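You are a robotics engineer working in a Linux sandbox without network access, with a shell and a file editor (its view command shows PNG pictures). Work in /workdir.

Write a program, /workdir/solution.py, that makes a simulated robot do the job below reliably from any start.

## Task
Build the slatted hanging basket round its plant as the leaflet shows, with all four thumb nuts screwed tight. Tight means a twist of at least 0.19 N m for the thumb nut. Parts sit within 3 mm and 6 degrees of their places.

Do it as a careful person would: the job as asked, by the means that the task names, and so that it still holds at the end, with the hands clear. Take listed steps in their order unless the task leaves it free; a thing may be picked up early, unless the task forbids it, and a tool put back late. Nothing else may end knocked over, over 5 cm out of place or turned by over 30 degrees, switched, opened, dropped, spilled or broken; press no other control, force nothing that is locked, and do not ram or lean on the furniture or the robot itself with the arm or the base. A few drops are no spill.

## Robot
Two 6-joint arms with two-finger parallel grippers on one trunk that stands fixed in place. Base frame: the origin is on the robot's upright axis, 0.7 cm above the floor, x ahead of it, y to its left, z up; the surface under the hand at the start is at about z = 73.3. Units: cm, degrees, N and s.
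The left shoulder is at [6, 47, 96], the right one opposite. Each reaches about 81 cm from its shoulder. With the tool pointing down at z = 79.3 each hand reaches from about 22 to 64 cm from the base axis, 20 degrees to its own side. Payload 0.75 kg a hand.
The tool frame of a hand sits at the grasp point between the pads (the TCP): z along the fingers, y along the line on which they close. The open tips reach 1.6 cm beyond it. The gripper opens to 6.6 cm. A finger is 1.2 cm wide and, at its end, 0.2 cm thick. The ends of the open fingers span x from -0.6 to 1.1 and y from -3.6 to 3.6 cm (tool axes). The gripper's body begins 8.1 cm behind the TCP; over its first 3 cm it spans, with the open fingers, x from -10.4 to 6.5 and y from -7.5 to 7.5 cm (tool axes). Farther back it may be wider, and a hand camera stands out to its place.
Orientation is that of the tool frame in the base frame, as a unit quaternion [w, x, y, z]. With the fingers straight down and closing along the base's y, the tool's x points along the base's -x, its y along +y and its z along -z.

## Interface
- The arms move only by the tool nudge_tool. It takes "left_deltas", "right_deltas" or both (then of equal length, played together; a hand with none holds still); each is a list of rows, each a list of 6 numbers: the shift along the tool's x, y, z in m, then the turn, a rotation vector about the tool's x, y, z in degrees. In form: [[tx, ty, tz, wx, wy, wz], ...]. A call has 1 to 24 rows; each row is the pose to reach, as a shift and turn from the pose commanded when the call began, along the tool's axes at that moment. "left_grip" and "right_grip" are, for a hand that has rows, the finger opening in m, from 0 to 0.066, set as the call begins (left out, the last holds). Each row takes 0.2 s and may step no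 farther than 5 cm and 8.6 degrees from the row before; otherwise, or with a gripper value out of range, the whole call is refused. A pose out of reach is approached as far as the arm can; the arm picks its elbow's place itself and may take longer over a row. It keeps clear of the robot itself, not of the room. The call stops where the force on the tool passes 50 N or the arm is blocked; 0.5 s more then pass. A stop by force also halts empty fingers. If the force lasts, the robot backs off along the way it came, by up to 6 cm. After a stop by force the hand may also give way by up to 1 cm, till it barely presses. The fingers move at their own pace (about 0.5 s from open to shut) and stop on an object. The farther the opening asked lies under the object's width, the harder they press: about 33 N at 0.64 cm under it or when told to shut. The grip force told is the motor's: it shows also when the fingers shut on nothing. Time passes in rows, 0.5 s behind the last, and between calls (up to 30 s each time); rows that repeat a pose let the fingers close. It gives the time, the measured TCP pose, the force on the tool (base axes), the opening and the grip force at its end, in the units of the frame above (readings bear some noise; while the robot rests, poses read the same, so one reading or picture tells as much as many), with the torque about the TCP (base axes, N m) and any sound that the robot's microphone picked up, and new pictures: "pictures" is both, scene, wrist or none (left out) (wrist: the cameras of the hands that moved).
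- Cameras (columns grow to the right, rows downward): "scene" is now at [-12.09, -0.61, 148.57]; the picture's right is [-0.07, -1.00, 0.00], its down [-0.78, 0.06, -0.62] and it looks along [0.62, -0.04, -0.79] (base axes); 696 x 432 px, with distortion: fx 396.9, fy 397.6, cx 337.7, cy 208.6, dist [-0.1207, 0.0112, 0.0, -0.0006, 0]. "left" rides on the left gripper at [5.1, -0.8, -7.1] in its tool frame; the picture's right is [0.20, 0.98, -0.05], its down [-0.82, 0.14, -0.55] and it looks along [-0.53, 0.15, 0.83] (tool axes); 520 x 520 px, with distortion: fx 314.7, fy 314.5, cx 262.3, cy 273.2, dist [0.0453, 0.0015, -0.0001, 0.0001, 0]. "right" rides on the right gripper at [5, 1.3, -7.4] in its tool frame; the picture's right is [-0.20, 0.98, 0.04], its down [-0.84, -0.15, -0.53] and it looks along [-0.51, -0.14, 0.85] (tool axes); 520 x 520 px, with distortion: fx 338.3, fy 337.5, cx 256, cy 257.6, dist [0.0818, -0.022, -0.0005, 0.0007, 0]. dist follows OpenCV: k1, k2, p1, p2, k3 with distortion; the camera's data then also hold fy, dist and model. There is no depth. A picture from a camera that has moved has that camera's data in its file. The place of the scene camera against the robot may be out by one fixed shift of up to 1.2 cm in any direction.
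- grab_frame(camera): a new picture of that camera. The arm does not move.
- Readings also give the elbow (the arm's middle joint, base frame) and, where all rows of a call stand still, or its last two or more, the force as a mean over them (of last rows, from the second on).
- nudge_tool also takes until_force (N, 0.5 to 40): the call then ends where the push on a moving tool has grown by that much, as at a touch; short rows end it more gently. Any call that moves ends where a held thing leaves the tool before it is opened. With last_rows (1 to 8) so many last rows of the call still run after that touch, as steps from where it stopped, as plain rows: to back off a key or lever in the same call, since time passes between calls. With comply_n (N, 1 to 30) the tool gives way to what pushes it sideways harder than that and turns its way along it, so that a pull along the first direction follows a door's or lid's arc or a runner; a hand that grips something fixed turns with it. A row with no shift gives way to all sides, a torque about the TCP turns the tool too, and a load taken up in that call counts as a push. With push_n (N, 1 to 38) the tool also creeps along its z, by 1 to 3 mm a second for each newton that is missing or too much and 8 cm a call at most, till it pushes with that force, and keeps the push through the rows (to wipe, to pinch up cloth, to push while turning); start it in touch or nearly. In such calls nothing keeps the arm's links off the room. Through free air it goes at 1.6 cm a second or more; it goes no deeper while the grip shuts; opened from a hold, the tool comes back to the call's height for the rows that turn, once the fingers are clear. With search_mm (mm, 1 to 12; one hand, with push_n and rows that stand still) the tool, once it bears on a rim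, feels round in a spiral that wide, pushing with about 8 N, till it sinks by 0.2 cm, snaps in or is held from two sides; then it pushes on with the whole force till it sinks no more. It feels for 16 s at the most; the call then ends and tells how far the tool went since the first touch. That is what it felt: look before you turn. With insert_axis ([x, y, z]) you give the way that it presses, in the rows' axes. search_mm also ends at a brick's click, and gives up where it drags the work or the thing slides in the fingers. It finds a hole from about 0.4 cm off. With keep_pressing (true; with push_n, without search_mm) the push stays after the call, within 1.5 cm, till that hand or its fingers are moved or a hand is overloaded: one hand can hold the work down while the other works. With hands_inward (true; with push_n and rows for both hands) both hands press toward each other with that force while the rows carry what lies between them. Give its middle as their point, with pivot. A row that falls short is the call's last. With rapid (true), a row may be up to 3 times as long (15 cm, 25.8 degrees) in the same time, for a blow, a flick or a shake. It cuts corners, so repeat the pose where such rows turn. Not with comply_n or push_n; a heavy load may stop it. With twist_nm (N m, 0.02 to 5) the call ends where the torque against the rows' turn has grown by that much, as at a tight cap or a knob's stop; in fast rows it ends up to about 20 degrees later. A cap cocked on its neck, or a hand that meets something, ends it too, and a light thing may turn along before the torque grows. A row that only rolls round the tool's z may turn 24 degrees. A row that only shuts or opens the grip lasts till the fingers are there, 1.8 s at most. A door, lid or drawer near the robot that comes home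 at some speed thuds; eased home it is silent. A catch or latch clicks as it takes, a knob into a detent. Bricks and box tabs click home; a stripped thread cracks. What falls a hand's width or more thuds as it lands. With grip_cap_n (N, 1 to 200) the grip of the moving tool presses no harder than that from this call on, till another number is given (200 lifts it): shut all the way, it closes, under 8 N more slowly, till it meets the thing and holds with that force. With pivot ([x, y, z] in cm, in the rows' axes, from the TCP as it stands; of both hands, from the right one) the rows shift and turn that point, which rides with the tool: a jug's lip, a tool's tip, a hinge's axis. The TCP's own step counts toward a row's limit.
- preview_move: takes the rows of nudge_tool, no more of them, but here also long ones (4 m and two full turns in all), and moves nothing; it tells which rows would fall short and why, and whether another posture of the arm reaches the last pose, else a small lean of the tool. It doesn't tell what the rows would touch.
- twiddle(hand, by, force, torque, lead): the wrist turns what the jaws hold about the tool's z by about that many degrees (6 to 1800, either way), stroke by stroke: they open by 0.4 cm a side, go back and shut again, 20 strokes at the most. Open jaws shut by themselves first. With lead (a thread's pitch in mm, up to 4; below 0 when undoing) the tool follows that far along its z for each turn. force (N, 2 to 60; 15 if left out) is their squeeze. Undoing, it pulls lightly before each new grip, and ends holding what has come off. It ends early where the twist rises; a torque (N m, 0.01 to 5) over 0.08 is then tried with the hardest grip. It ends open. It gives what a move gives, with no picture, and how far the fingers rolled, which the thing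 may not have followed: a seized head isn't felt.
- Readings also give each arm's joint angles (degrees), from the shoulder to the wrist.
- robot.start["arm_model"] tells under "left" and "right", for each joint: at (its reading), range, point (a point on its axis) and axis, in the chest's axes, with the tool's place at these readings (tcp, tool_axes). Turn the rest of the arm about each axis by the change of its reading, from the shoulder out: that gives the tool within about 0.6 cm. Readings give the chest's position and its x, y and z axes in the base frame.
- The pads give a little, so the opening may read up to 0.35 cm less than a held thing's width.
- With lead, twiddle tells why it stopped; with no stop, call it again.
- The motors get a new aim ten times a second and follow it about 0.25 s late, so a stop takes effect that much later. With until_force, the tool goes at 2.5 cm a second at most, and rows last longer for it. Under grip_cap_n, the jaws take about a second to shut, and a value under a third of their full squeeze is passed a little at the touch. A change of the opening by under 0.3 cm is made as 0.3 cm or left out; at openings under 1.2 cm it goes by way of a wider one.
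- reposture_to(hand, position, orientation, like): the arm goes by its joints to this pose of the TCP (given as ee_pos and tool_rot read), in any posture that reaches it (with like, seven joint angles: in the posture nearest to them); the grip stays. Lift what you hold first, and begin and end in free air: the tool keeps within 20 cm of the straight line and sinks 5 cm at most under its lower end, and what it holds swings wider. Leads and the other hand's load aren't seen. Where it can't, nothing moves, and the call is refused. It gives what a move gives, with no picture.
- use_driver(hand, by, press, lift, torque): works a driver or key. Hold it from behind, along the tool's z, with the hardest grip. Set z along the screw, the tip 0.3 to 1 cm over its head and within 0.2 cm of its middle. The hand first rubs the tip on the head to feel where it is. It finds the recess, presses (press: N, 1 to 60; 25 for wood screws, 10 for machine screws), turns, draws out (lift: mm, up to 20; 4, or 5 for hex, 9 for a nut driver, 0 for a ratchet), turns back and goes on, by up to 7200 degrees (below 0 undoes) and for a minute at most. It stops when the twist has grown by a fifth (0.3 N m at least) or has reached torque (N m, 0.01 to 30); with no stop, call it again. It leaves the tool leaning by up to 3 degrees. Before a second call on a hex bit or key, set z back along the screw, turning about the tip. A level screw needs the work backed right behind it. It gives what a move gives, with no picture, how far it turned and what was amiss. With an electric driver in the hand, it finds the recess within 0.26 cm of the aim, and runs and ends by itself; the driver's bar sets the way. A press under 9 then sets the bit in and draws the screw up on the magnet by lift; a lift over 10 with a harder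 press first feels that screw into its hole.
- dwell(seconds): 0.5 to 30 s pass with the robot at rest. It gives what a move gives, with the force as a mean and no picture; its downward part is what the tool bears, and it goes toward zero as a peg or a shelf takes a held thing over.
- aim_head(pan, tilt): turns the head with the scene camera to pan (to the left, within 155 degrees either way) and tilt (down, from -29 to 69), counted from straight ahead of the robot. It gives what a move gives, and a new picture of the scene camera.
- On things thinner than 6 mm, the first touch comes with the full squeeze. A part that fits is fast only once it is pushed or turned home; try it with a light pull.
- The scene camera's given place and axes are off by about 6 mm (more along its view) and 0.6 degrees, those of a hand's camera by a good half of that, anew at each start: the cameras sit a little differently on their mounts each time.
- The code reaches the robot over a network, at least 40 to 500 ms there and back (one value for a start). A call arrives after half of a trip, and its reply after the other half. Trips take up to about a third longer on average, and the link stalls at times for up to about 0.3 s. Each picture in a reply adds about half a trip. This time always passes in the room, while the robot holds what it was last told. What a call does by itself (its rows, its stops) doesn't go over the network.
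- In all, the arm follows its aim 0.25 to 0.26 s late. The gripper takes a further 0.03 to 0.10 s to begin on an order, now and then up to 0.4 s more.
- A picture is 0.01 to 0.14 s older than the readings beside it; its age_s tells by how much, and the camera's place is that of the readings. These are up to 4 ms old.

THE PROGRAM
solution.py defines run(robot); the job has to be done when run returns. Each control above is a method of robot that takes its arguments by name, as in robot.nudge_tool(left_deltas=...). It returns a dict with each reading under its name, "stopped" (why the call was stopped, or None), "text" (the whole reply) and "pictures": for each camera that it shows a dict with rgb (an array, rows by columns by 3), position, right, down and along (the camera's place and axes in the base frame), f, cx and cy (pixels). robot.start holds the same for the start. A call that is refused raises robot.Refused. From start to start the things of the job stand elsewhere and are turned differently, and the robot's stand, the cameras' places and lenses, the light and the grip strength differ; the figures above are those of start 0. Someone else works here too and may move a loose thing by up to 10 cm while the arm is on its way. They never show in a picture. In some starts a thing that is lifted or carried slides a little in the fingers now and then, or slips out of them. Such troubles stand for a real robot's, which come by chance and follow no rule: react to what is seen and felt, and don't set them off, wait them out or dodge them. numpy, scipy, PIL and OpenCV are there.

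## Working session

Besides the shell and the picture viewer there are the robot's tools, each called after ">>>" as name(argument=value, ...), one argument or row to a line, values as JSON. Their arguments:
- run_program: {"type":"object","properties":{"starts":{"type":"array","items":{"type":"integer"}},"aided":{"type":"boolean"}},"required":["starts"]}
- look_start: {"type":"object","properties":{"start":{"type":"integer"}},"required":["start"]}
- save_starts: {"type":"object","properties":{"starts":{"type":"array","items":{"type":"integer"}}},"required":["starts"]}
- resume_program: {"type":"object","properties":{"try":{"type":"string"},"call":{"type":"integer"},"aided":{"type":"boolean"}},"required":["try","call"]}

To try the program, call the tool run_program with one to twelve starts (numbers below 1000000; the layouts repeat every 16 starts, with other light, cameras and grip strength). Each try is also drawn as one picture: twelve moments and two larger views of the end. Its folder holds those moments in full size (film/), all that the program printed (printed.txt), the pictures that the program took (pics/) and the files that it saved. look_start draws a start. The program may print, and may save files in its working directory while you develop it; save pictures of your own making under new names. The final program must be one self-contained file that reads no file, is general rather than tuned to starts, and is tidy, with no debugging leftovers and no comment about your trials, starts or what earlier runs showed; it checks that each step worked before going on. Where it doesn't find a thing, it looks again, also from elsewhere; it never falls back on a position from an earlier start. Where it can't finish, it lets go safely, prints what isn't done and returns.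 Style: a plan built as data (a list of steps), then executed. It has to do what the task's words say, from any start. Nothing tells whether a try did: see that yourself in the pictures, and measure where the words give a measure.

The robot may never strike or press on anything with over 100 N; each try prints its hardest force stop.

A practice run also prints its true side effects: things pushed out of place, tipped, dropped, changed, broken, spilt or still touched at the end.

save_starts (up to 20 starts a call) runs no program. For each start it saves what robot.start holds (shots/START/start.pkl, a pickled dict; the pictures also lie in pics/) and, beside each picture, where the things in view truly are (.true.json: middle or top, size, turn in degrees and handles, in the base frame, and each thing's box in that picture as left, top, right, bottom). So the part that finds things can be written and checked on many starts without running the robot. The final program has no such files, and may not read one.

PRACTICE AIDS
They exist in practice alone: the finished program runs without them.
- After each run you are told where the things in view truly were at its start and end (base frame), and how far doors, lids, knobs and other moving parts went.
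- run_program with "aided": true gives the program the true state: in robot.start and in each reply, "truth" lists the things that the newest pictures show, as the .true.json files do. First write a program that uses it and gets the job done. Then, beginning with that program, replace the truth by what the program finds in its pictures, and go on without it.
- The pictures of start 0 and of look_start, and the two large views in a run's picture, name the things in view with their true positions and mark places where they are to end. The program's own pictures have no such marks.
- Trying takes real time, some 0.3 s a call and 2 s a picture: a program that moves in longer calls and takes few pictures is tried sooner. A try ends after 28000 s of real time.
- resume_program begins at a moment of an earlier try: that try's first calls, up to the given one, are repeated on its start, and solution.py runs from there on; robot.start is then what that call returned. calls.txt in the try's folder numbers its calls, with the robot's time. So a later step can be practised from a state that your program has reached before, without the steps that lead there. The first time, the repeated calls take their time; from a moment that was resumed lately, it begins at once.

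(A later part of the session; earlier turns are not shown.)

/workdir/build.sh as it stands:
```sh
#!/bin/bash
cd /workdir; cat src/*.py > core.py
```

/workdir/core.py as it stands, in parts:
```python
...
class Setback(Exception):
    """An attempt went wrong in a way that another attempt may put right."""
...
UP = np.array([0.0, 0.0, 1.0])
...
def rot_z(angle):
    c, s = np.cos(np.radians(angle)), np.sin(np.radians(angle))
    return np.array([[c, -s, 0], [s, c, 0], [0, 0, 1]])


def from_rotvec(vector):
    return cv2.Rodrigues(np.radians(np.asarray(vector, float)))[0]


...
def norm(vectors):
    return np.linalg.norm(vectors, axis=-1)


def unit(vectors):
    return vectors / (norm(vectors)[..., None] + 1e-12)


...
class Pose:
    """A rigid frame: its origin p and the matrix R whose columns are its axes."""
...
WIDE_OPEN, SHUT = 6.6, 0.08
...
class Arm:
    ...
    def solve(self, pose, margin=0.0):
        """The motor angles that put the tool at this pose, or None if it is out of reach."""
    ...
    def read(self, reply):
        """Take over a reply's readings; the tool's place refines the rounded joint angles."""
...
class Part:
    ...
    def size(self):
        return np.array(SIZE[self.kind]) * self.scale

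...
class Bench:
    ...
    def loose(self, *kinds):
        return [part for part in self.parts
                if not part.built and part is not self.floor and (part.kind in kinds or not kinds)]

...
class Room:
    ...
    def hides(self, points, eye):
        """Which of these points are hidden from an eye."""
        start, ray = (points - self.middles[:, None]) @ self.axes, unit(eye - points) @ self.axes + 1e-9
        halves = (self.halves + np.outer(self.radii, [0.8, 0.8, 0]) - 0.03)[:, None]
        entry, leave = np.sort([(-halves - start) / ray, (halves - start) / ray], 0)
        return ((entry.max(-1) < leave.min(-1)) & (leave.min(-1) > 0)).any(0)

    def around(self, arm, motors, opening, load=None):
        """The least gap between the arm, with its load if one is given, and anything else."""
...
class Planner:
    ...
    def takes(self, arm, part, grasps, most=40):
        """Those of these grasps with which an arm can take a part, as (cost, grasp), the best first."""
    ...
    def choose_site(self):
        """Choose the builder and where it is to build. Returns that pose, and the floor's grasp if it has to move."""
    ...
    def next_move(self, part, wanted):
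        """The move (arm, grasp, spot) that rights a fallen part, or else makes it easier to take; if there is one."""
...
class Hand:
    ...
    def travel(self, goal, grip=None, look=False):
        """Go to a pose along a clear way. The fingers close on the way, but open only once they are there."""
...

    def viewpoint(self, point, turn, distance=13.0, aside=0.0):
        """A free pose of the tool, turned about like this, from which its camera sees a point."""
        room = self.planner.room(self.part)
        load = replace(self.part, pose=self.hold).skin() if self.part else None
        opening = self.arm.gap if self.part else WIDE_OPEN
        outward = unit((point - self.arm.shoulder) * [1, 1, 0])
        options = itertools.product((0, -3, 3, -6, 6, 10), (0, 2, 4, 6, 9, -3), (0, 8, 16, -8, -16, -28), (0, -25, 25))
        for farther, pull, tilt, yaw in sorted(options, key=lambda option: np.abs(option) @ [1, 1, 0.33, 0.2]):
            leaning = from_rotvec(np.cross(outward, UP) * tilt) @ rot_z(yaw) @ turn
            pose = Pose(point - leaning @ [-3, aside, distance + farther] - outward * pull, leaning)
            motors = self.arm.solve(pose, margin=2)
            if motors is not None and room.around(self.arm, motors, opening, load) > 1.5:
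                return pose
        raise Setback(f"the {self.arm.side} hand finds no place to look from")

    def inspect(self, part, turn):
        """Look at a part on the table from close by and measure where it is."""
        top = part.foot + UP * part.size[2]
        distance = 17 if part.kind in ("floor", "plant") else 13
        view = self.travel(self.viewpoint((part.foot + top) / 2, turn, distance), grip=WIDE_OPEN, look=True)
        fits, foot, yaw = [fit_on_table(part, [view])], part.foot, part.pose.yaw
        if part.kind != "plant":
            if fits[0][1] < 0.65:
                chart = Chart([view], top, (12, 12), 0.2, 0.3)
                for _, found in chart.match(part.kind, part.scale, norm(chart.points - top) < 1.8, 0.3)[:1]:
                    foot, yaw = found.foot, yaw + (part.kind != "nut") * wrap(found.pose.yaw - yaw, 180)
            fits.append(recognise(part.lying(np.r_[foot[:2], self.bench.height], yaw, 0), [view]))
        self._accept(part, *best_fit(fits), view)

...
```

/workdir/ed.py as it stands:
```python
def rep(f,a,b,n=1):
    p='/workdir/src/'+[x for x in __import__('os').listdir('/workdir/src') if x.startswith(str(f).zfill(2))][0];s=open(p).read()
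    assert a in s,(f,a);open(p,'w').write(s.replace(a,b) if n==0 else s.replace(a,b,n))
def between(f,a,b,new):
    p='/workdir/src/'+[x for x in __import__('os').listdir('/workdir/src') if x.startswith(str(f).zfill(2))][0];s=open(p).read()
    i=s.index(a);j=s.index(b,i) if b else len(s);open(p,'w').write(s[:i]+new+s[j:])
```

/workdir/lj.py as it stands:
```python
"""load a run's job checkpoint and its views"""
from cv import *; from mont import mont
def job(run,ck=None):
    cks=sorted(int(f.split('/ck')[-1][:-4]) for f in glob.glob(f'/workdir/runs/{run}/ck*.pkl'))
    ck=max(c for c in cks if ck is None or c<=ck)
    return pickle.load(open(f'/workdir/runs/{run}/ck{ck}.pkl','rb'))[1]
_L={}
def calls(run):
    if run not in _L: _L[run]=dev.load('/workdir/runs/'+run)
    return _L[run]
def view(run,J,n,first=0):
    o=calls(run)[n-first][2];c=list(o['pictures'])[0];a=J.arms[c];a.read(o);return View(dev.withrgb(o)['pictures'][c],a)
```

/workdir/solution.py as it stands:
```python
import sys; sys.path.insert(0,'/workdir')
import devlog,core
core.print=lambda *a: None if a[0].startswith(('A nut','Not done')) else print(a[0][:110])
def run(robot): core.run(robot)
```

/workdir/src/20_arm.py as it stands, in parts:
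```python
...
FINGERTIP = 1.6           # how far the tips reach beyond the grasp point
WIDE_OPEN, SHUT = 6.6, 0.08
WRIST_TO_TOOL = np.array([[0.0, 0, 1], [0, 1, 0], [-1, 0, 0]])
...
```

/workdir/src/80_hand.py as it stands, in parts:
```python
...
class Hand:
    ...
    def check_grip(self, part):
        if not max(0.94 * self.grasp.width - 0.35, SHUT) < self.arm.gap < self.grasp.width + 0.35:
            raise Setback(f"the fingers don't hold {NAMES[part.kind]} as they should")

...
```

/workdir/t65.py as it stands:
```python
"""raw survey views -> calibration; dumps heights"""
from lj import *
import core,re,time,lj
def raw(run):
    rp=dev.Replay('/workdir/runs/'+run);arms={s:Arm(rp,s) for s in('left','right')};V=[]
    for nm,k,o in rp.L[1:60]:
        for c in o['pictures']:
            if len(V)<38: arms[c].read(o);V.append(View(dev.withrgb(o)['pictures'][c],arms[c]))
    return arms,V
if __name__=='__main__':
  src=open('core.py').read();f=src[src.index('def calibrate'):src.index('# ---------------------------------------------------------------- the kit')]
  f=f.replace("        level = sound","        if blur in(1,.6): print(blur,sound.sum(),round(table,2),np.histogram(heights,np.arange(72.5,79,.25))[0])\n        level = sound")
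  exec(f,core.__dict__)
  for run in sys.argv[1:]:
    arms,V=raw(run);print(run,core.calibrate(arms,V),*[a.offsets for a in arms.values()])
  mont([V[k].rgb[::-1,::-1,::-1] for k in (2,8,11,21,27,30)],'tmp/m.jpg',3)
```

```bash
cd /workdir && cat src/85_build.py src/90_job.py
```

```text
# ---------------------------------------------------------------- building

# Twists in N m: the sign that a nut has come down, tight, tight with a margin, and the most that is tried for.
SEATED, TIGHT, ENOUGH, SNUG = 0.13, 0.19, 0.21, 0.25
# Sideways shifts and turns with which one try after another is aimed at a hole.
TRIES = [(0, 0, 0), (0, 0, 0), (0.1, 0, 0), (-0.1, 0, 0), (0, 0.07, 0.6), (0, -0.07, -0.6), (0, 0.1, 0), (0, -0.1, 0)]
NUT_ON_ROD = (0.07, 0.07, 0.4, 0, 0, 0, 0)     # spread of a nut about its seat


def proven(twists):
    """The twist that these readings vouch for: the mean of the highest, less the wrist's friction and their noise."""
    counts = np.arange(len(twists)) + 1
    return np.max((np.cumsum(np.sort(twists)[::-1]) - 0.07) / counts) - 0.02


class Builder(Hand):
    """The hand that builds parts into the basket."""

    weight = 20     # N on a nut while tightening it: more if the basket turns along, less if the fingers slide down

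    def measure_floor(self):
        """Measure from several sides how the floor stands."""
        floor = self.bench.floor
        facing = heading(floor.pose.p - self.arm.shoulder)
        turns = [rot_z(facing + yaw) @ FINGERS_DOWN for yaw in (0, -50, 50)]
        views = []
        if not any(part.built for part in self.bench.parts):
            self.inspect(floor, turns.pop(0))
            views.append(floor.view)
        views += [self.view_basket(turn) for turn in turns]
        measured, share = self.bench.fit_basket(views, (0.3, 0.3, 0.2, 0.7, 0.7, 1.2, 0))
        dev.basket(self.bench, floor.pose, measured, share, views)  # DEV
        if share < 0.55:
            raise Setback("the basket's floor isn't where it was")
        self.bench.move_basket(measured.pose)
        self.bench.site, self.bench.measured = measured.pose, True

    def view_basket(self, turn):
        return self.travel(self.viewpoint(self.bench.floor.at(UP * ROD_TOP), turn, 11), grip=WIDE_OPEN, look=True)

    def measure_basket(self, views, pivot=None):
        """Find where the basket has slid to since it was last measured, or how far it has turned about a pivot."""
        bench, floor, site = self.bench, self.bench.floor, self.bench.site
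        top = Pose(UP * ROD_TOP * floor.scale)
        middle = [*floor.pose(top.p)[:2], site(top.p)[2]]
        last = Pose(middle, rot_z(floor.pose.yaw - site.yaw) @ site.R) @ top.inverse
        guesses = [(last, 0.25), (last, 0.7)]
        if pivot is not None:
            guesses += [(Pose(pivot, rot_z(-turn)) @ last.shifted(-pivot), 0.5) for turn in range(6, 100, 6)]
        measured, share = replace(floor, pose=last), 0.0
        for count, (guess, drift) in enumerate(guesses):
            if count < 2 or share < 0.62:
                bench.move_basket(guess)
                fit = bench.fit_basket(views, spread_about(top, (drift, drift, 0.1, 0.3, 0.3, 5 * drift)))
                if fit[1] > share + 0.05:
                    measured, share = fit
        bench.move_basket(measured.pose if share >= 0.5 else last)
        dev.basket(bench, last, measured, share, views)  # DEV
        if share < 0.5:
            raise Setback("the basket isn't where it was")

    def over(self, seat, height):
        """The tool's pose that has the held part so high above its seat."""
        return self.bench.floor.pose @ seat.raised(height) @ self.hold.inverse

    def clear_of_rods(self, tool):
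        return tool.raised(max(2.5, self.bench.floor.at(UP * ROD_TOP)[2] + 3 - tool.p[2]))

    def line_up(self, seat, height):
        """Bring the held part above its seat, measuring both on the way."""
        tool, floor = self.over(seat, height), self.bench.floor
        aside = np.sign(tool.inverse(floor.pose.p)[1]) * 2.5
        views = [self.travel(self.viewpoint(floor.at(UP * ROD_TOP), tool.R, 11, aside), look=True),
                 self.travel(tool, look=True)]
        self.measure_hold(views)
        self.measure_basket(views)

    def set_plant(self, seat, drop):
        """Stand the pot in its ring."""
        arm, ring = self.arm, (RING_TOP - SIZE["floor"][2]) * self.part.scale
        self.measure_hold([self.part.view])
        self.travel(self.over(seat, 13))
        for x, y, _ in TRIES:
            view = arm.slide(self.over(seat, ring + 1.2), step=1.5, hold=2, look=True)
            self.measure_hold([view])
            aimed = seat.shifted([2 * x, 2 * y, 0])
            arm.slide(self.over(aimed, ring + 0.4), step=0.5, hold=1)
            arm.settle(self.over(aimed, ring + 0.4), 0.06, [self.hold.p], slack=0.25, tries=6)
            if self.lower(self.over(aimed, 0), 0.6) < 0.6:
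                self.commit(seat)
                self.release()
                return self.back_off()
        raise Setback("the pot doesn't go into its ring")

    def thread(self, seat, drop):
        """Slide a slat or a strap down over its two rods."""
        arm, top = self.arm, ROD_TOP * self.part.scale - seat.p[2]
        self.measure_hold([self.part.view])
        for x, y, yaw in TRIES:
            self.line_up(seat, top + 2.2)
            ahead = -np.sign(self.hold.R[0, 0])
            if self._enter(seat @ Pose([x, y * ahead, 0], rot_z(yaw)), top):
                self.commit(seat)
                arm.slide(self.over(seat, min(drop + 0.15, top - 0.9)), step=0.8, hold=1, learn=False, until_force=25)
                dev.log("down", drop, self.arm.pose.p - self.over(seat, drop + 0.15).p, self.arm.force)  # DEV
                self.release()
                return arm.slide(self.clear_of_rods(arm.pose), step=1.5)
            arm.slide(arm.pose.raised(2.5), step=0.8, learn=False)
        raise Setback(f"{NAMES[self.part.kind]} doesn't go over its rods")

    def _enter(self, seat, top):
        """Lower the held part onto the rods' ends. Tells whether both went into its holes."""
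        arm, before = self.arm, self.hold
        holes = self.hold(np.array([[-ROD, 0, 0], [ROD, 0, 0]]) * self.part.scale)
        arm.slide(self.over(seat, top + 0.45), step=0.6, hold=1)
        arm.settle(self.over(seat, top + 0.35), 0.045, holes)
        dev.log("settled", (arm.pose(holes) - self.over(seat, top + 0.35)(holes)).ravel())  # DEV
        for depth in (0.3, 0.9):
            tool = self.over(seat, top - depth)
            view = arm.slide(tool, step=0.35, hold=1, learn=False, look=depth > 0.5)
            dev.log("depth", depth, (arm.pose(holes) - tool(holes)).ravel(), arm.force)  # DEV
            if arm.pose.p[2] - tool.p[2] + arm.force[2] / 40 > 0.55:
                return False
        self.measure_hold([view])
        return abs(to_rotvec(before.R.T @ self.hold.R)[1]) < 2.8

    def commit(self, seat):
        """From here on the held part belongs to the basket, and is not to be carried off again."""
        self.part.pose, self.part.built = self.bench.floor.pose @ seat, True
        self.part = None

    def check_seat(self, part):
        """See that a part sits in its seat; free it if it hangs on its rods."""
        for _ in range(3):
            measured = self.measure_built(part)
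            if self.sits(measured, part):
                return
            if part.kind != "plant":
                self.unwedge(measured, part.pose)
        raise Setback(f"{NAMES[part.kind]} doesn't sit in its seat")

    @staticmethod
    def sits(measured, part):
        return np.abs(measured.skin() - part.skin())[:, 2].max() < 0.55

    def measure_built(self, part):
        """A built-in part as it is seen, from several sides unless it plainly sits in its seat."""
        middle, views, turn = part.pose(UP * part.size[2] / 2), [], self.arm.pose.R

        def fit(height):
            guess = replace(part, pose=part.pose.raised(height))
            edges = self.bench.edges_in_sight(guess, model_edges(part.kind), views, part)
            return fit_edges(guess, views, (0.06, 0.06, 0.4, 0.5, 2, 0.4, 0), edges)

        for yaw in (0, -45, 45):
            views.append(self.travel(self.viewpoint(middle, turn, 16), grip=WIDE_OPEN, look=True))
            self.measure_basket(views)
            measured, share = fit(0)
            dev.fit("seat", part, measured, share, views[-1])  # DEV
            if share > 0.55 and self.sits(measured, part):
                return measured
            turn = rot_z(heading(middle - self.arm.shoulder) + yaw) @ FINGERS_DOWN
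        heights = np.arange(0, self.bench.floor.at(UP * ROD_TOP)[2] - part.pose.p[2], 0.7)
        measured, share = max(map(fit, heights), key=lambda found: found[1])
        dev.fit("hangs", part, measured, share, views[-1])  # DEV
        if share < 0.5:
            raise Setback(f"{NAMES[part.kind]} isn't to be seen in its seat")
        return measured

    def unwedge(self, part, seat):
        """Bring one end of a part that hangs askew on its rods level with the other, so that it slides on."""
        arm, ways = self.arm, self.planner.takes(self.arm, part, [grasp for grasp in part.grasps if grasp.builds])
        if not ways:
            return self.push_down(part)
        self.grasp = ways[0][1]
        tool, other_end = part.pose @ self.grasp.tool, self.grasp.tool.p * [-1.4, 0, 0]
        self.travel(self.clear_of_rods(tool).raised(6), grip=self.grasp.opening)
        arm.slide(tool.raised(2), step=1.2, hold=1)
        arm.settle(tool.raised(2), 0.15, slack=0.4, tries=3)
        arm.slide(tool, step=0.8, hold=1)
        arm.settle(tool, 0.08, tries=4)
        arm.rest(2, grip=0)
        self.check_grip(part)
        level = seat.raised(part.pose(other_end)[2] - seat(other_end)[2])
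        arm.slide(level @ self.grasp.tool, step=0.3, hold=1, learn=False)
        dev.log("levelled", arm.pose.p - (level @ self.grasp.tool).p, arm.force)  # DEV
        self.release()
        arm.slide(self.clear_of_rods(arm.pose), step=1.5)

    def push_down(self, part):
        """Press with the shut fingertips on the higher end of a part that hangs too low to be gripped."""
        arm, end = self.arm, np.sign(part.pose.R[2, 0]) * part.scale
        pokes = [grasp_at(np.array([end * x, 0, part.size[2] + 0.7]), 0, 0, -1, yaw, lean, cost=-x, beyond=0)
                 for x in (4.5, 3.5, 2.5) for lean in (20, 30, 40, 50) for yaw in range(0, 360, 15)]
        ways = self.planner.takes(arm, part, pokes)
        if not ways:
            raise Setback(f"{NAMES[part.kind]} hangs on its rods where the hand can't get at it")
        self.grasp = ways[0][1]
        tool = part.pose @ self.grasp.tool
        self.travel(tool @ Pose([0, 0, -self.grasp.approach]), grip=0)
        arm.slide(tool, step=0.8, hold=1)
        arm.settle(tool, 0.15, slack=0.3, tries=4)
        self.lower(tool.raised(-0.7), 4)
        arm.slide(tool, step=0.8, learn=False)
        self.back_off()

    def turning_range(self, tool):
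        """The widest run of the last joint's angles in which the hand stays clear of the plant and the leaflet."""
        room = Room(self.bench, [part for part in self.bench.parts if part.kind == "plant"])
        motors = self.arm.reach(Pose(tool.p, self.along_rods(tool.p)))
        angles = np.arange(-160, 161, 8)
        runs = ndimage.label([room.around(self.arm, np.r_[motors[:5], angle], 3.5) > 0.2 for angle in angles])[0]
        if np.bincount(runs, runs > 0).max() < 8:
            raise Setback("there is no room to turn a nut")
        return angles[runs == np.bincount(runs, runs > 0).argmax()][[0, -1]]

    def along_rods(self, place, angle=0.0):
        """The turn of a tool at this place that points down the rods, with its last joint at this angle."""
        floor = self.bench.floor.pose
        turn = floor.R @ rot_z(heading(place - self.arm.shoulder) - floor.yaw) @ FINGERS_DOWN
        return turn @ rot_z(angle - self.arm.reach(Pose(place, turn))[5])

    def start_nut(self, seat, top):
        """Set the held nut on its rod and give it its first turn."""
        arm, floor, tool = self.arm, self.bench.floor, self.over(seat, 0)
        self.measure_hold([self.part.view])
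        first, last = self.turning_range(tool)
        seat = seat @ Pose(R=rot_z(-heading(tool.R.T @ self.along_rods(tool.p, max(first, -135))[:, 0])))
        for x, y, _ in TRIES:
            self.line_up(seat, top + 2.2)
            aimed = seat.shifted([x, y, 0])
            arm.slide(self.over(aimed, top + 0.45), step=0.6, hold=1)
            arm.settle(self.over(aimed, top + 0.35), 0.045, [self.hold.p])
            arm.slide(self.over(aimed, top - 0.7), step=0.3, hold=1, learn=False)
            dev.log("pressed", arm.pose.p - self.over(seat, top).p, arm.force, first, last)  # DEV
            off = floor.pose.inverse(arm.pose(self.hold.p)) - seat.p
            if off[2] < top - 0.45 and norm(off[:2]) < 0.3:
                self.commit(seat)
                arm.press(-4 * UP)
                arm.roll(last)
                arm.press(np.zeros(3))
                return arm.rest(2, grip=self.grasp.width + 1)
            arm.slide(arm.pose.raised(2.5), step=0.8, learn=False)
        raise Setback("a nut doesn't go onto its rod")

    def tighten(self, nut):
        """Turn a nut that is on its rod, stroke by stroke, until the wrist feels it tight. Returns the twist."""
        arm, opening, grip = self.arm, nut.size[1] + 1, UP * (HUB_TOP + 0.25 + FINGERTIP)
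        self.grasp = replace(nut.grasps[0], opening=opening)
        first, last = self.turning_range(nut.pose @ Pose(grip))
        if norm(arm.pose.p - nut.pose(grip)) > 1.5:
            turn = self.along_rods(nut.pose(grip), (first + last) / 2)
            views = [self.view_basket(turn), self.travel(Pose(nut.pose(grip + 3 * UP), turn), grip=opening, look=True)]
            self.measure_basket(views)
            if fit_edges(nut, views, NUT_ON_ROD)[1] < 0.45:
                nut.built = False
                raise Setback("a nut has come off its rod")
            arm.settle(Pose(nut.pose(grip + 2 * UP), turn), 0.1, tries=4)
            arm.slide(Pose(nut.pose(grip), turn), step=0.6, hold=1)
        for _ in range(int(6500 / (last - first))):
            yaw = self.bench.floor.pose.yaw
            try:
                height = self.measure_nut(nut)
            except Setback:
                arm.roll((first + last) / 2)
                height = self.measure_nut(nut)
            if wrap(yaw - self.bench.floor.pose.yaw) > 5:
                self.weight = min(self.weight + 3, 30)
            if proven(nut.twists) >= ENOUGH or sum(twist > SEATED for twist in nut.twists) > 15:
                break
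            arm.settle(Pose(nut.pose(grip), self.along_rods(nut.pose(grip), arm.motors[5])), 0.12, tries=4)
            arm.roll(first)
            if max(nut.twists[-3:]) > SEATED:
                self.stroke(nut, np.linspace(first, first + 40, 6), self.weight, 0.16)
            else:
                angles = np.arange(first, last + 1, 16 if height < 0.17 else 40)
                self.stroke(nut, angles, min(self.weight, 16), 0.06, until=SEATED)
        arm.rest(2, grip=opening)
        arm.slide(arm.pose.raised(3.5), step=1.0)
        dev.log("TIGHT", proven(nut.twists), height)  # DEV
        if proven(nut.twists) < TIGHT or height > 0.5:
            raise Setback("a nut doesn't come tight on its strap")
        return proven(nut.twists)

    def stroke(self, nut, angles, weight, slant, until=np.inf):
        """Grip a nut and turn it through these angles of the last joint, until it is snug or the fingers slip.

        Meanwhile the hand weighs on the basket, down and a little inward, so that it doesn't turn along.
        """
        arm, floor = self.arm, self.bench.floor
        arm.rest(2, grip=0)
        self.check_grip(nut)
        before, inward, twist = arm.pose.p, unit((floor.pose.p - arm.pose.p) * [1, 1, 0]), 0.0
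        felt = len(nut.twists)  # DEV
        arm.press((slant * inward - UP) * weight)
        for angle in angles[1:]:
            arm.roll(angle)
            slipped = twist - arm.twist > SEATED or norm(arm.pose.p - before) > 0.75
            twist = arm.twist
            nut.twists += (twist,)
            if slipped or twist > until or proven(nut.twists) >= SNUG:
                break
        dev.log("stroke", np.array(nut.twists[felt:]), arm.force, arm.pose.p - before, "w", weight)  # DEV
        if before[2] - arm.pose.p[2] > 0.55:
            self.weight = max(weight - 3, 10)
        arm.press(np.zeros(3))
        self.bench.move_basket(floor.pose.shifted((arm.pose.p - before) * [1, 1, 0]))

    def measure_nut(self, nut):
        """Measure the basket, and how high the nut between the open fingers still stands above its seat."""
        view = self.arm.rest(2, grip=self.grasp.opening, look=True)
        self.measure_basket([view], nut.pose.p)
        measured, share = fit_edges(nut, [view], NUT_ON_ROD)
        dev.fit("nut", nut, measured, share, view)  # DEV
        if share < 0.45:
            raise Setback("a nut isn't on its rod")
        return measured.pose.p[2] - nut.pose.p[2]



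# ---------------------------------------------------------------- the job

class Job:
    """The robot at its table. Each step of the plan is one of these methods."""

    def __init__(self, robot):
        self.robot = robot
        self.arms = {side: Arm(robot, side) for side in ("left", "right")}
        self.bench = self.planner = self.busy = None
        self.hands, self.surveys = {}, 0

    def hand(self, arm):
        """The hand of this arm, once the other one is out of its way."""
        if self.busy is not arm:
            self.park()
        self.busy = arm
        return self.hands[arm]

    def park(self):
        if self.busy:
            self.hands[self.busy].travel(self.busy.above(*SURVEY_VIEWS[-1]))
        self.busy = None

    def look_round(self):
        """Pictures of the table from both hands, from slightly other places each time."""
        shift = np.array([7, -2, 1, 12, 0, 0]) * np.sin(2 * self.surveys)
        self.surveys += 1
        return [arm.swing(arm.above(*(place + shift)), hold=2, grip=WIDE_OPEN, look=True)
                for arm in self.arms.values() for place in SURVEY_VIEWS]

    def survey(self):
        for arm in self.arms.values():
            bearing = arm.inward * heading(arm.pose.p - arm.shoulder)
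            arm.swing(arm.above(bearing, min(arm.reach_to(arm.pose.p), 42), 104, -bearing))
            arm.anchor()
            arm.swing(arm.above(*SURVEY_VIEWS[-1]))
        views = self.look_round()
        height = calibrate(self.arms, views)
        for arm in self.arms.values():
            arm.balance = balance_of([view for view in views if view.arm is arm], height)
        bench = Bench(views, height)
        bench.take_stock(views)
        self.bench, self.planner = bench, Planner(bench, list(self.arms.values()))
        self.hands = {arm: Builder(arm, self.planner) for arm in self.arms.values()}
        dev.bench(bench, views)  # DEV

    def recover(self):
        """After a setback: empty the hand, and see anew where everything is."""
        self.let_go()
        if self.bench:
            self.bench.take_stock(self.look_round())
            dev.bench(self.bench, None)  # DEV
            if self.bench.measured:
                self.make_room()

    def move(self, part, wanted=()):
        """Lay a part upright where the builder can take it with a wanted grasp. Tells whether there was a way."""
        for _ in range(7):
            move = self.planner.next_move(part, wanted)
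            if not move:
                break
            arm, grasp, spot = move
            dev.log("MOVE", arm.side, part.kind, part.tilt, part.pose.p, "to", spot.p, spot.yaw, spot.R[2, 2], grasp.cost)  # DEV
            if self.hand(arm).take(part, grasp):
                self.hand(arm).put_down(spot)
                if not part.tilt:
                    return True
        return False

    def make_room(self):
        for part in self.planner.in_the_way():
            self.move(part)

    def set_floor(self):
        bench, planner = self.bench, self.planner
        bench.site, grasp = planner.choose_site()
        dev.log("SITE", planner.builder.side, bench.floor.pose.p, bench.site.p, bench.site.yaw - bench.floor.pose.yaw)  # DEV
        self.make_room()
        if grasp:
            self.hand(planner.builder).take(bench.floor, planner.floor_grasp(bench.site, bench.loose()) or grasp)
            covered_something = bench.floor.askew
            self.hand(planner.builder).put_down(bench.site)
            if covered_something:
                self.recover()
        self.hand(planner.builder).measure_floor()
        self.make_room()

    def builder(self):
        """The builder's hand, once the floor is known to stand where it can work on it."""
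        if not self.bench.measured:
            if any(part.built for part in self.bench.parts):
                self.hand(self.planner.builder).measure_floor()
            else:
                self.set_floor()
        return self.hand(self.planner.builder)

    def fetch(self, kind, seat):
        """Bring a part of this kind into the builder's hand. Returns its pose in the seat and where to let go."""
        bench, planner = self.bench, self.planner
        for _ in range(6):
            parts = sorted(bench.loose(kind), key=lambda part: planner.builder.reach_to(part.pose.p))
            if not parts:
                raise Setback(f"{NAMES[kind]} is missing")
            fittings = planner.fittings(bench.floor, kind, seat, planner.room(parts[0] if kind == "plant" else None))
            ways = [(cost + fittings[grasp][0], part, grasp) for part in parts if not part.tilt
                    for cost, grasp in planner.takes(planner.builder, part, fittings)]
            if ways:
                cost, part, grasp = min(ways, key=lambda way: way[0])
                _, pose, drop = fittings[grasp]
                dev.log("TAKE", kind, part.pose.p, cost, grasp.cost, "drop", drop)  # DEV
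                if self.builder().take(part, grasp):
                    return bench.floor.pose.inverse @ pose, drop
            elif not fittings or not any(self.move(part, list(fittings)) for part in parts):
                break
        raise Setback(f"no hand can bring {NAMES[kind]} to its seat")

    def build_in(self, kind, seat):
        hand = self.builder()
        if not self.bench.built_at(kind, seat):
            put_in = {"plant": hand.set_plant, "nut": hand.start_nut}.get(kind, hand.thread)
            put_in(*self.fetch(kind, seat))
        if kind != "nut":
            hand.check_seat(self.bench.built_at(kind, seat))

    def tighten(self, seat):
        self.build_in("nut", seat)
        twist = self.builder().tighten(self.bench.built_at("nut", seat))
        print(f"A nut is tight at {twist:.2f} N m.")

    def let_go(self):
        """Empty the hand and take it away from the work."""
        if self.busy:
            self.hands[self.busy].give_up()
            self.park()

    def attempt(self, action, arguments):
        """Carry out a step, recovering after each setback. Returns what kept it from being done, if anything did."""
        trouble = None
        for _ in range(ATTEMPTS):
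            try:
                if trouble:
                    self.recover()
                action(self, *arguments)
                return None
            except Exception as error:
                trouble = error
                print(f"Setback: {error}.")
                dev.trouble(error)  # DEV
        return trouble


ATTEMPTS = 7
LAYERS = ("brown", "brown", "white", "white", "brown", "brown", "strap")
NUT_SEATS = [seat_of("nut", len(LAYERS), corner) for corner in range(4)]

PLAN = [("look over the table", Job.survey, ()),
        ("stand the floor within reach", Job.set_floor, ()),
        ("stand the plant in its ring", Job.build_in, ("plant", seat_of("plant", 0, 0))),
        ("fetch what the basket would put out of reach", Job.make_room, ()),
        *[(f"thread {NAMES[kind]} of layer {layer + 1} on the rods", Job.build_in, (kind, seat_of(kind, layer, side)))
          for layer, kind in enumerate(LAYERS) for side in (-1, 1)],
        *[step for number, seat in enumerate(NUT_SEATS, 1)
          for step in ((f"start nut {number} on its rod", Job.build_in, ("nut", seat)),
                       (f"screw nut {number} tight", Job.tighten, (seat,)))],
        ("see that the plant still stands in its ring", Job.build_in, ("plant", seat_of("plant", 0, 0))),
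        ("take the hands away", Job.let_go, ())]


def run(robot):
    robot = dev.begin(robot)  # DEV
    job = Job(robot)
    for done, (title, action, arguments) in enumerate(PLAN):
        job, skip = dev.step(job, done, title)  # DEV
        if skip: continue  # DEV
        trouble = job.attempt(action, arguments)
        if trouble:
            job.attempt(Job.let_go, ())
            print(f"Could not {title}: {trouble}.")
            print("Not done: " + "; ".join(step[0] for step in PLAN[done:]) + ".")
            return
    print("The basket is built round its plant, with all four nuts tight.")
```

```bash
cd /workdir && timeout 500 python t65.py 045_start199 038_start187 2>&1 | cut -c1-220; grep -c "look \(brown\|white\)" runs/045_start199/log.txt; grep "look \(brown\|white\)" runs/045_start199/log.txt | head -5; grep "look \(brown\|white\)" runs/038_start187/log.txt | head -5
```

```text
1 238 74.42 [ 0  0  0  0  4  3 15 32 25 15 11 13 18 47 12 13  2  4  9 12  3  0  0  0  0]
1 233 74.45 [ 0  0  0  0  4  3 13 33 24 15  8 12 20 47 11 13  3  4  8 13  2  0  0  0  0]
0.6 194 74.46 [ 0  0  0  0  3  2 11 27 22  9  7  7 17 45  9  9  3  3  7 11  2  0  0  0  0]
0.6 190 74.46 [ 0  0  0  0  3  3  9 29 17  9  7  7 17 44 10  8  4  3  7 11  2  0  0  0  0]
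0.6 187 74.46 [ 0  0  0  0  3  3  8 27 18 10  6  6 17 43 12  8  4  3  6 11  2  0  0  0  0]
0.6 184 74.47 [ 0  0  0  0  3  3  7 25 21  9  5  6 16 43 12  8  4  3  6 10  3  0  0  0  0]
0.6 184 74.45 [ 0  0  0  0  3  2  8 24 22  9  5  6 16 43 12  8  4  3  6 10  3  0  0  0  0]
045_start199 74.46821532664978 [ 1.12 -0.16 -0.31 -2.5  -0.1   2.04] [ 1.14 -0.06 -0.06 -2.87 -1.95 -1.85]
1 550 74.38 [  0   0   0   0   1   5  33 191  71  67  40  18  19  17  22  18  27   5   5   1   6   2   0   0   0]
1 546 74.38 [  0   0   0   0   2   7  29 193  72  68  34  18  18  18  23  16  28   5   4   1   5   3   0   0   0]
0.6 461 74.4 [  0   0   0   0   2   5  25 187  60  54  28  12   8  13  20  10  22   4   2   1   5   2   0   0   0]
0.6 457 74.37 [  0   0   0   0   2   5  36 183  55  55  25  10   9  13  20   9  20   4   2   1   6   1   0   0   0]
0.6 458 74.36 [  0   0   0   0   1   7  35 183  55  56  23   9   9  16  19  10  19   4   2   2   6   1   0   0   0]
0.6 457 74.36 [  0   0   0   0   1   7  36 184  55  56  21   8  11  15  19  10  19   4   2   2   5   1   0   0   0]
0.6 454 74.38 [  0   0   0   0   1   8  36 183  53  56  21   8  11  14  19  11  19   4   2   1   5   1   0   0   0]
038_start187 74.37909673422502 [-0.03 -0.05  0.77  1.64 -2.23  2.69] [-0.06  0.37 -0.56  2.06 -2.03 -1.5 ]
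47
[67] look brown share 0.85 [-0.32 -0.21 -0.58] [ 0.   -0.12 -0.46] z 74.65
[68] look brown share 0.81 [-0.02 -0.   -0.13] [-0.    0.09  0.04] z 74.52
[84] look brown share 0.68 [-0.17 -0.23  0.62] [-90.16   4.74  -4.35] z 75.39
[86] look brown share 0.8 [ 0.58 -0.13 -0.48] [-0.13 -7.86 -0.24] z 74.85
[87] look brown share 0.82 [-0.09  0.02 -0.12] [ 0.09  0.13 -0.06] z 74.73
[47] look brown share 0.79 [ 0.04 -0.05 -0.04] [-0.14  0.01 -0.17] z 74.83
[48] look brown share 0.75 [ 0.01 -0.02 -0.03] [-0.06  0.07 -0.01] z 74.8
[62] look white share 0.86 [ 0.02 -0.05  0.07] [-0.07  0.01 -0.16] z 74.87
[63] look white share 0.8 [-0.02 -0.03 -0.05] [ 0.    0.07 -0.01] z 74.82
[246] look brown share 0.87 [-0.15  0.11 -0.17] [ 0.17  0.42 -0.31] z 74.64
```

```bash
cd /workdir && head -c 1500 runs/038_start187/log.txt; echo; cat ed.py | head -30; sed -i 's/^WIDE_OPEN, SHUT = 6.6, 0.08/WIDE_OPEN, SHUT = 6.6, 0.04/' src/20_arm.py; sed -i 's/0.94 \* self.grasp.width - 0.35, SHUT/0.94 * self.grasp.width - 0.45, SHUT/' src/80_hand.py; grep -n "SHUT" src/*.py; grep -n "^\[6[0-9]\]\|^\[5[5-9]\]" runs/045_start201/log.txt | cut -c1-200
```

```text
[0] === STEP 0 look over the table t 0.0 real 0
[46] bench 74.38 1.08 fpbbbbbbbbwwwwssnnnn
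[46] === STEP 1 stand the floor within reach t 113.9 real 205
[46] SITE right [42.76 -6.35 74.72] [ 46.5  -38.5   74.38] 0.0
[46] MOVE right brown 0 [ 41.7  -42.83  74.87] to [ 46.8  -63.4   74.38] 0.0 1.0 -0.27
[47] look brown share 0.79 [ 0.04 -0.05 -0.04] [-0.14  0.01 -0.17] z 74.83
[48] look brown share 0.75 [ 0.01 -0.02 -0.03] [-0.06  0.07 -0.01] z 74.8
[51] at grasp [-0.03  0.09  0.02] [-0.8 -0.7  1.1]
[52] gap 1.82 1.95
[56] lower 0.0 [ 0.07 -0.1   0.47] [-5.4  1.6  8.8]
[59] MOVE right white 0 [ 45.29 -33.55  74.8 ] to [ 45.   -68.8   74.38] 0.0 1.0 -0.27
[62] look white share 0.86 [ 0.02 -0.05  0.07] [-0.07  0.01 -0.16] z 74.87
[63] look white share 0.8 [-0.02 -0.03 -0.05] [ 0.    0.07 -0.01] z 74.82
[70] at grasp [ 0.01 -0.07  0.09] [ 1.2  0.1 -3.7]
[71] gap 1.85 1.95
[75] lower 0.0 [ 0.33 -0.18  0.57] [-6.6  3.1 12.6]
[81] look floor share 0.96 [ 0.02 -0.05 -0.08] [-0.03  0.15  0.03] z 74.64
[82] look floor share 0.94 [-0.01  0.01  0.  ] [ 0.01  0.37 -0.02] z 74.64
[87] at grasp [0.07 0.07 0.01] [-2.2 -3.4 -0.9]
[88] gap 5.61 5.52
[90] !!! SETBACK Setback('the right arm was stopped: stopped in row 7 (right hand): the held thing left the tool; the commanded pose is now the measured one')
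[136] bench 74.38 1.08 fpbbbbbbbbwwwwssnnnn
[136] SITE right [42.26 -6.92 74.69] [ 46.5  -38.5   74.38] 0.0
[138] look floor share 0.97 [0.03 0.06 0.01] [-0.    0.17 -0.28] z 74.7
[139] look f
def rep(f,a,b,n=1):
    p='/workdir/src/'+[x for x in __import__('os').listdir('/workdir/src') if x.startswith(str(f).zfill(2))][0];s=open(p).read()
    assert a in s,(f,a);open(p,'w').write(s.replace(a,b) if n==0 else s.replace(a,b,n))
def between(f,a,b,new):
    p='/workdir/src/'+[x for x in __import__('os').listdir('/workdir/src') if x.startswith(str(f).zfill(2))][0];s=open(p).read()
    i=s.index(a);j=s.index(b,i) if b else len(s);open(p,'w').write(s[:i]+new+s[j:])
src/20_arm.py:4:WIDE_OPEN, SHUT = 6.6, 0.04
src/80_hand.py:94:        if not max(0.94 * self.grasp.width - 0.45, SHUT) < self.arm.gap < self.grasp.width + 0.35:
src/80_hand.py:140:        if self.grasp and arm.gap < self.grasp.opening - 0.3 and (not self.part or arm.gap <= SHUT):
src/80_hand.py:158:        if self.arm.gap <= SHUT:
20:[56] lower 0.0 [-0.02  0.03 -0.08] [-3.4  0.8  2. ]
21:[57] lower -0.25 [ 0.09  0.   -0.14] [-1.   0.1  3.4]
22:[58] lower -0.5 [ 0.25  0.   -0.15] [-5.8 -0.4  5.5]
23:[61] MOVE right nut 0 [57.02 -6.97 74.27] to [ 48.6  -58.    74.46] 0.0 1.0 7.8
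24:[64] margin nut [56.82 -6.97] 0.5 0.83 90
25:[64] margin nut [56.82 -6.97] 0.5 0.75 90
26:[64] margin nut [56.82 -6.97] 0.5 0.66 90
27:[64] margin nut [56.82 -6.97] 0.5 0.65 90
28:[64] margin nut [56.82 -6.97] 0.5 0.76 90
29:[64] look nut share 0.83 [-0.63  0.08  1.6 ] [83.85 38.66 38.66] z 75.87
30:[66] look floor share 0.97 [-0.02  0.    0.05] [-0.02  0.01 -0.02] z 74.68
31:[67] look floor share 0.97 [-0.   -0.01 -0.  ] [0.04 0.09 0.01] z 74.68
32:[69] at grasp [ 0.13 -0.01  0.05] [-1.7 -1.3  1.4]
```

View /workdir/runs/045_start201/d/0064_look.jpg

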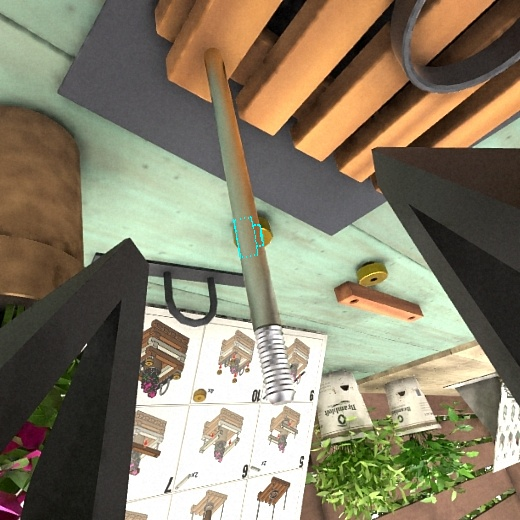

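```bash
cd /workdir && python - <<'E'
from ed import *
between(80,"    def viewpoint(","    def inspect(",'''    def viewpoints(self, point, turn, distance, aside=0.0):
        """Free poses of the tool, turned about like this, from which its camera looks at a point; the best first."""
        room = self.planner.room(self.part)
        load = replace(self.part, pose=self.hold).skin() if self.part else None
        opening = self.arm.gap if self.part else WIDE_OPEN
        outward = unit((point - self.arm.shoulder) * [1, 1, 0])
        options = itertools.product((0, -3, 3, -6, 6, 10), (0, 2, 4, 6, 9, -3), (0, 8, 16, -8, -16, -28), (0, -25, 25))
        for farther, pull, tilt, yaw in sorted(options, key=lambda option: np.abs(option) @ [1, 1, 0.33, 0.2]):
            leaning = from_rotvec(np.cross(outward, UP) * tilt) @ rot_z(yaw) @ turn
            pose = Pose(point - leaning @ [-3, aside, distance + farther] - outward * pull, leaning)
            motors = self.arm.solve(pose, margin=2)
            if motors is not None and room.around(self.arm, motors, opening, load) > 1.5:
                yield pose

    def viewpoint(self, point, turn, distance, aside=0.0, onto=None):
        """The best of the viewpoints; if a loose part is named, the best from which other things don't hide it."""
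        poses = list(itertools.islice(self.viewpoints(point, turn, distance, aside), 25 if onto else 1))
        if not poses:
            raise Setback(f"the {self.arm.side} hand finds no place to look from")
        if not onto:
            return poses[0]
        others, skin = self.planner.room(onto), onto.skin()
        upper_half = skin[skin[:, 2] >= skin[:, 2].mean()]
        return min(poses, key=lambda pose: max(others.hides(upper_half, pose(self.arm.mount.p)).mean(), 0.2))

''')
rep(80,"""        view = self.travel(self.viewpoint((part.foot + top) / 2, turn, distance), grip=WIDE_OPEN, look=True)
""","""        view = self.travel(self.viewpoint((part.foot + top) / 2, turn, distance, onto=part), grip=WIDE_OPEN, look=True)
""")
E
./build.sh; grep -n "viewpoint(" src/*.py | cut -c1-170; cat lj.py; ls runs/045_start201 | head -40
```

```text
src/80_hand.py:40:    def viewpoint(self, point, turn, distance, aside=0.0, onto=None):
src/80_hand.py:55:        view = self.travel(self.viewpoint((part.foot + top) / 2, turn, distance, onto=part), grip=WIDE_OPEN, look=True)
src/85_build.py:40:        return self.travel(self.viewpoint(self.bench.floor.at(UP * ROD_TOP), turn, 11), grip=WIDE_OPEN, look=True)
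src/85_build.py:74:        views = [self.travel(self.viewpoint(floor.at(UP * ROD_TOP), tool.R, 11, aside), look=True),
src/85_build.py:157:            views.append(self.travel(self.viewpoint(middle, turn, 16), grip=WIDE_OPEN, look=True))
"""load a run's job checkpoint and its views"""
from cv import *; from mont import mont
def job(run,ck=None):
    cks=sorted(int(f.split('/ck')[-1][:-4]) for f in glob.glob(f'/workdir/runs/{run}/ck*.pkl'))
    ck=max(c for c in cks if ck is None or c<=ck)
    return pickle.load(open(f'/workdir/runs/{run}/ck{ck}.pkl','rb'))[1]
_L={}
def calls(run):
    if run not in _L: _L[run]=dev.load('/workdir/runs/'+run)
    return _L[run]
def view(run,J,n,first=0):
    o=calls(run)[n-first][2];c=list(o['pictures'])[0];a=J.arms[c];a.read(o);return View(dev.withrgb(o)['pictures'][c],a)
calls.txt
ck104.pkl
ck1041.pkl
ck1128.pkl
ck1238.pkl
ck1240.pkl
ck127.pkl
ck155.pkl
ck183.pkl
ck200.pkl
ck218.pkl
ck245.pkl
ck263.pkl
ck282.pkl
ck331.pkl
ck380.pkl
ck431.pkl
ck46.pkl
ck478.pkl
ck517.pkl
ck562.pkl
ck601.pkl
ck695.pkl
ck748.pkl
ck82.pkl
ck864.pkl
ck910.pkl
d
film
film.png
log.txt
pics
printed.txt
rec.pkl
solution.py
```

```bash
cd /workdir && cat > t67.py <<'E'
from lj import *
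import time
J=job('045_start201',46);P=J.planner;B=J.bench
B.site,g=P.choose_site()
nut=min(B.loose('nut'),key=lambda p:norm(p.pose.p-[57,-7,74]))
arm,grasp,spot=P.next_move(nut,())
h=J.hands[arm];turn=(nut.pose@grasp.tool).R;pt=nut.foot+UP*.8
sk=nut.skin();up=sk[sk[:,2]>=sk[:,2].mean()];R=P.room(nut)
t=time.time()
print([round(R.hides(up,p(arm.mount.p)).mean(),2) for p in itertools.islice(h.viewpoints(pt,turn,13),25)],time.time()-t)
print(h.viewpoint(pt,turn,13).p,h.viewpoint(pt,turn,13,onto=nut).p)
n=0
for p in B.loose()+[B.floor]:
    for a in P.arms:
        w=P.takes(a,p,p.grasps,most=3)
        for c,g in w[:1]:
            tn=(p.pose@g.tool).R;pt=p.foot+UP*p.size[2]/2;d=17 if p.kind in('floor','plant') else 13
            x,y=J.hands[a].viewpoint(pt,tn,d),J.hands[a].viewpoint(pt,tn,d,onto=p);n+=1
            if norm(x.p-y.p)>1e-6: print('changed',p.kind,a.side,x.p,y.p)
print(n)
E
python t67.py
```

```text
[np.float64(0.5), np.float64(0.5), np.float64(0.5), np.float64(0.5), np.float64(0.0), np.float64(0.5), np.float64(0.5), np.float64(0.33), np.float64(0.5), np.float64(0.5), np.float64(0.5), np.float64(0.0), np.float64(0.0), np.float64(0.5), np.float64(0.0), np.float64(0.5), np.float64(0.0), np.float64(0.0), np.float64(0.5), np.float64(0.17), np.float64(0.5), np.float64(0.5), np.float64(0.5), np.float64(0.5), np.float64(0.0)] 0.10435056686401367
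[ 48.9  -17.95  85.73] [ 52.09 -11.17  86.74]
24
```

```bash
cd /workdir && cp -r src src_046 && cat final.py && python final.py && wc solution.py && grep -n "dev\b\|DEV\|open(" solution.py | head; python -c "import ast;ast.parse(open('solution.py').read())"
```

```text
import glob,re,ast,collections
parts=[''.join(l for l in open(f) if not l.rstrip().endswith('# DEV')).strip('\n') for f in sorted(glob.glob('/workdir/src/*.py'))]
s='\n\n\n'.join(parts)+'\n'
open('/workdir/solution.py','w').write(s)
t=ast.parse(s)
for i,l in enumerate(s.split('\n'),1):
    if len(l)>120: print('long',i,len(l),l.strip()[:60])
words=collections.Counter(re.findall(r'\w+',s))
names={n.name for n in ast.walk(t) if isinstance(n,(ast.FunctionDef,ast.ClassDef))}|{n.id for n in ast.walk(t) if isinstance(n,ast.Name)}|{n.attr for n in ast.walk(t) if isinstance(n,ast.Attribute) and isinstance(n.ctx,ast.Store)}
print('once:',[n for n in names if words[n]==1 and n not in dir(__builtins__)]);print('dev' in words,len(s.split('\n')))
for f in ast.walk(t):
    if isinstance(f,ast.FunctionDef):
        st={n.id for n in ast.walk(f) if isinstance(n,ast.Name) and isinstance(n.ctx,ast.Store)}|{a.arg for a in f.args.args};ld={n.id for n in ast.walk(f) if isinstance(n,ast.Name) and isinstance(n.ctx,ast.Load)}
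        if st-ld-{'_','self'}: print('unused',f.name,st-ld-{'_','self'})
once: ['__matmul__', '__call__']
False 2148
unused set_plant {'drop'}
  2147  13543 112206 solution.py
```

```bash
cd /workdir && sed -i 's/def set_plant(self, seat, drop):/def set_plant(self, seat, _drop):/' src/85_build.py && python final.py && cp solution.py final_046.py
```

```text
once: ['__call__', '__matmul__']
False 2148
unused set_plant {'_drop'}
```

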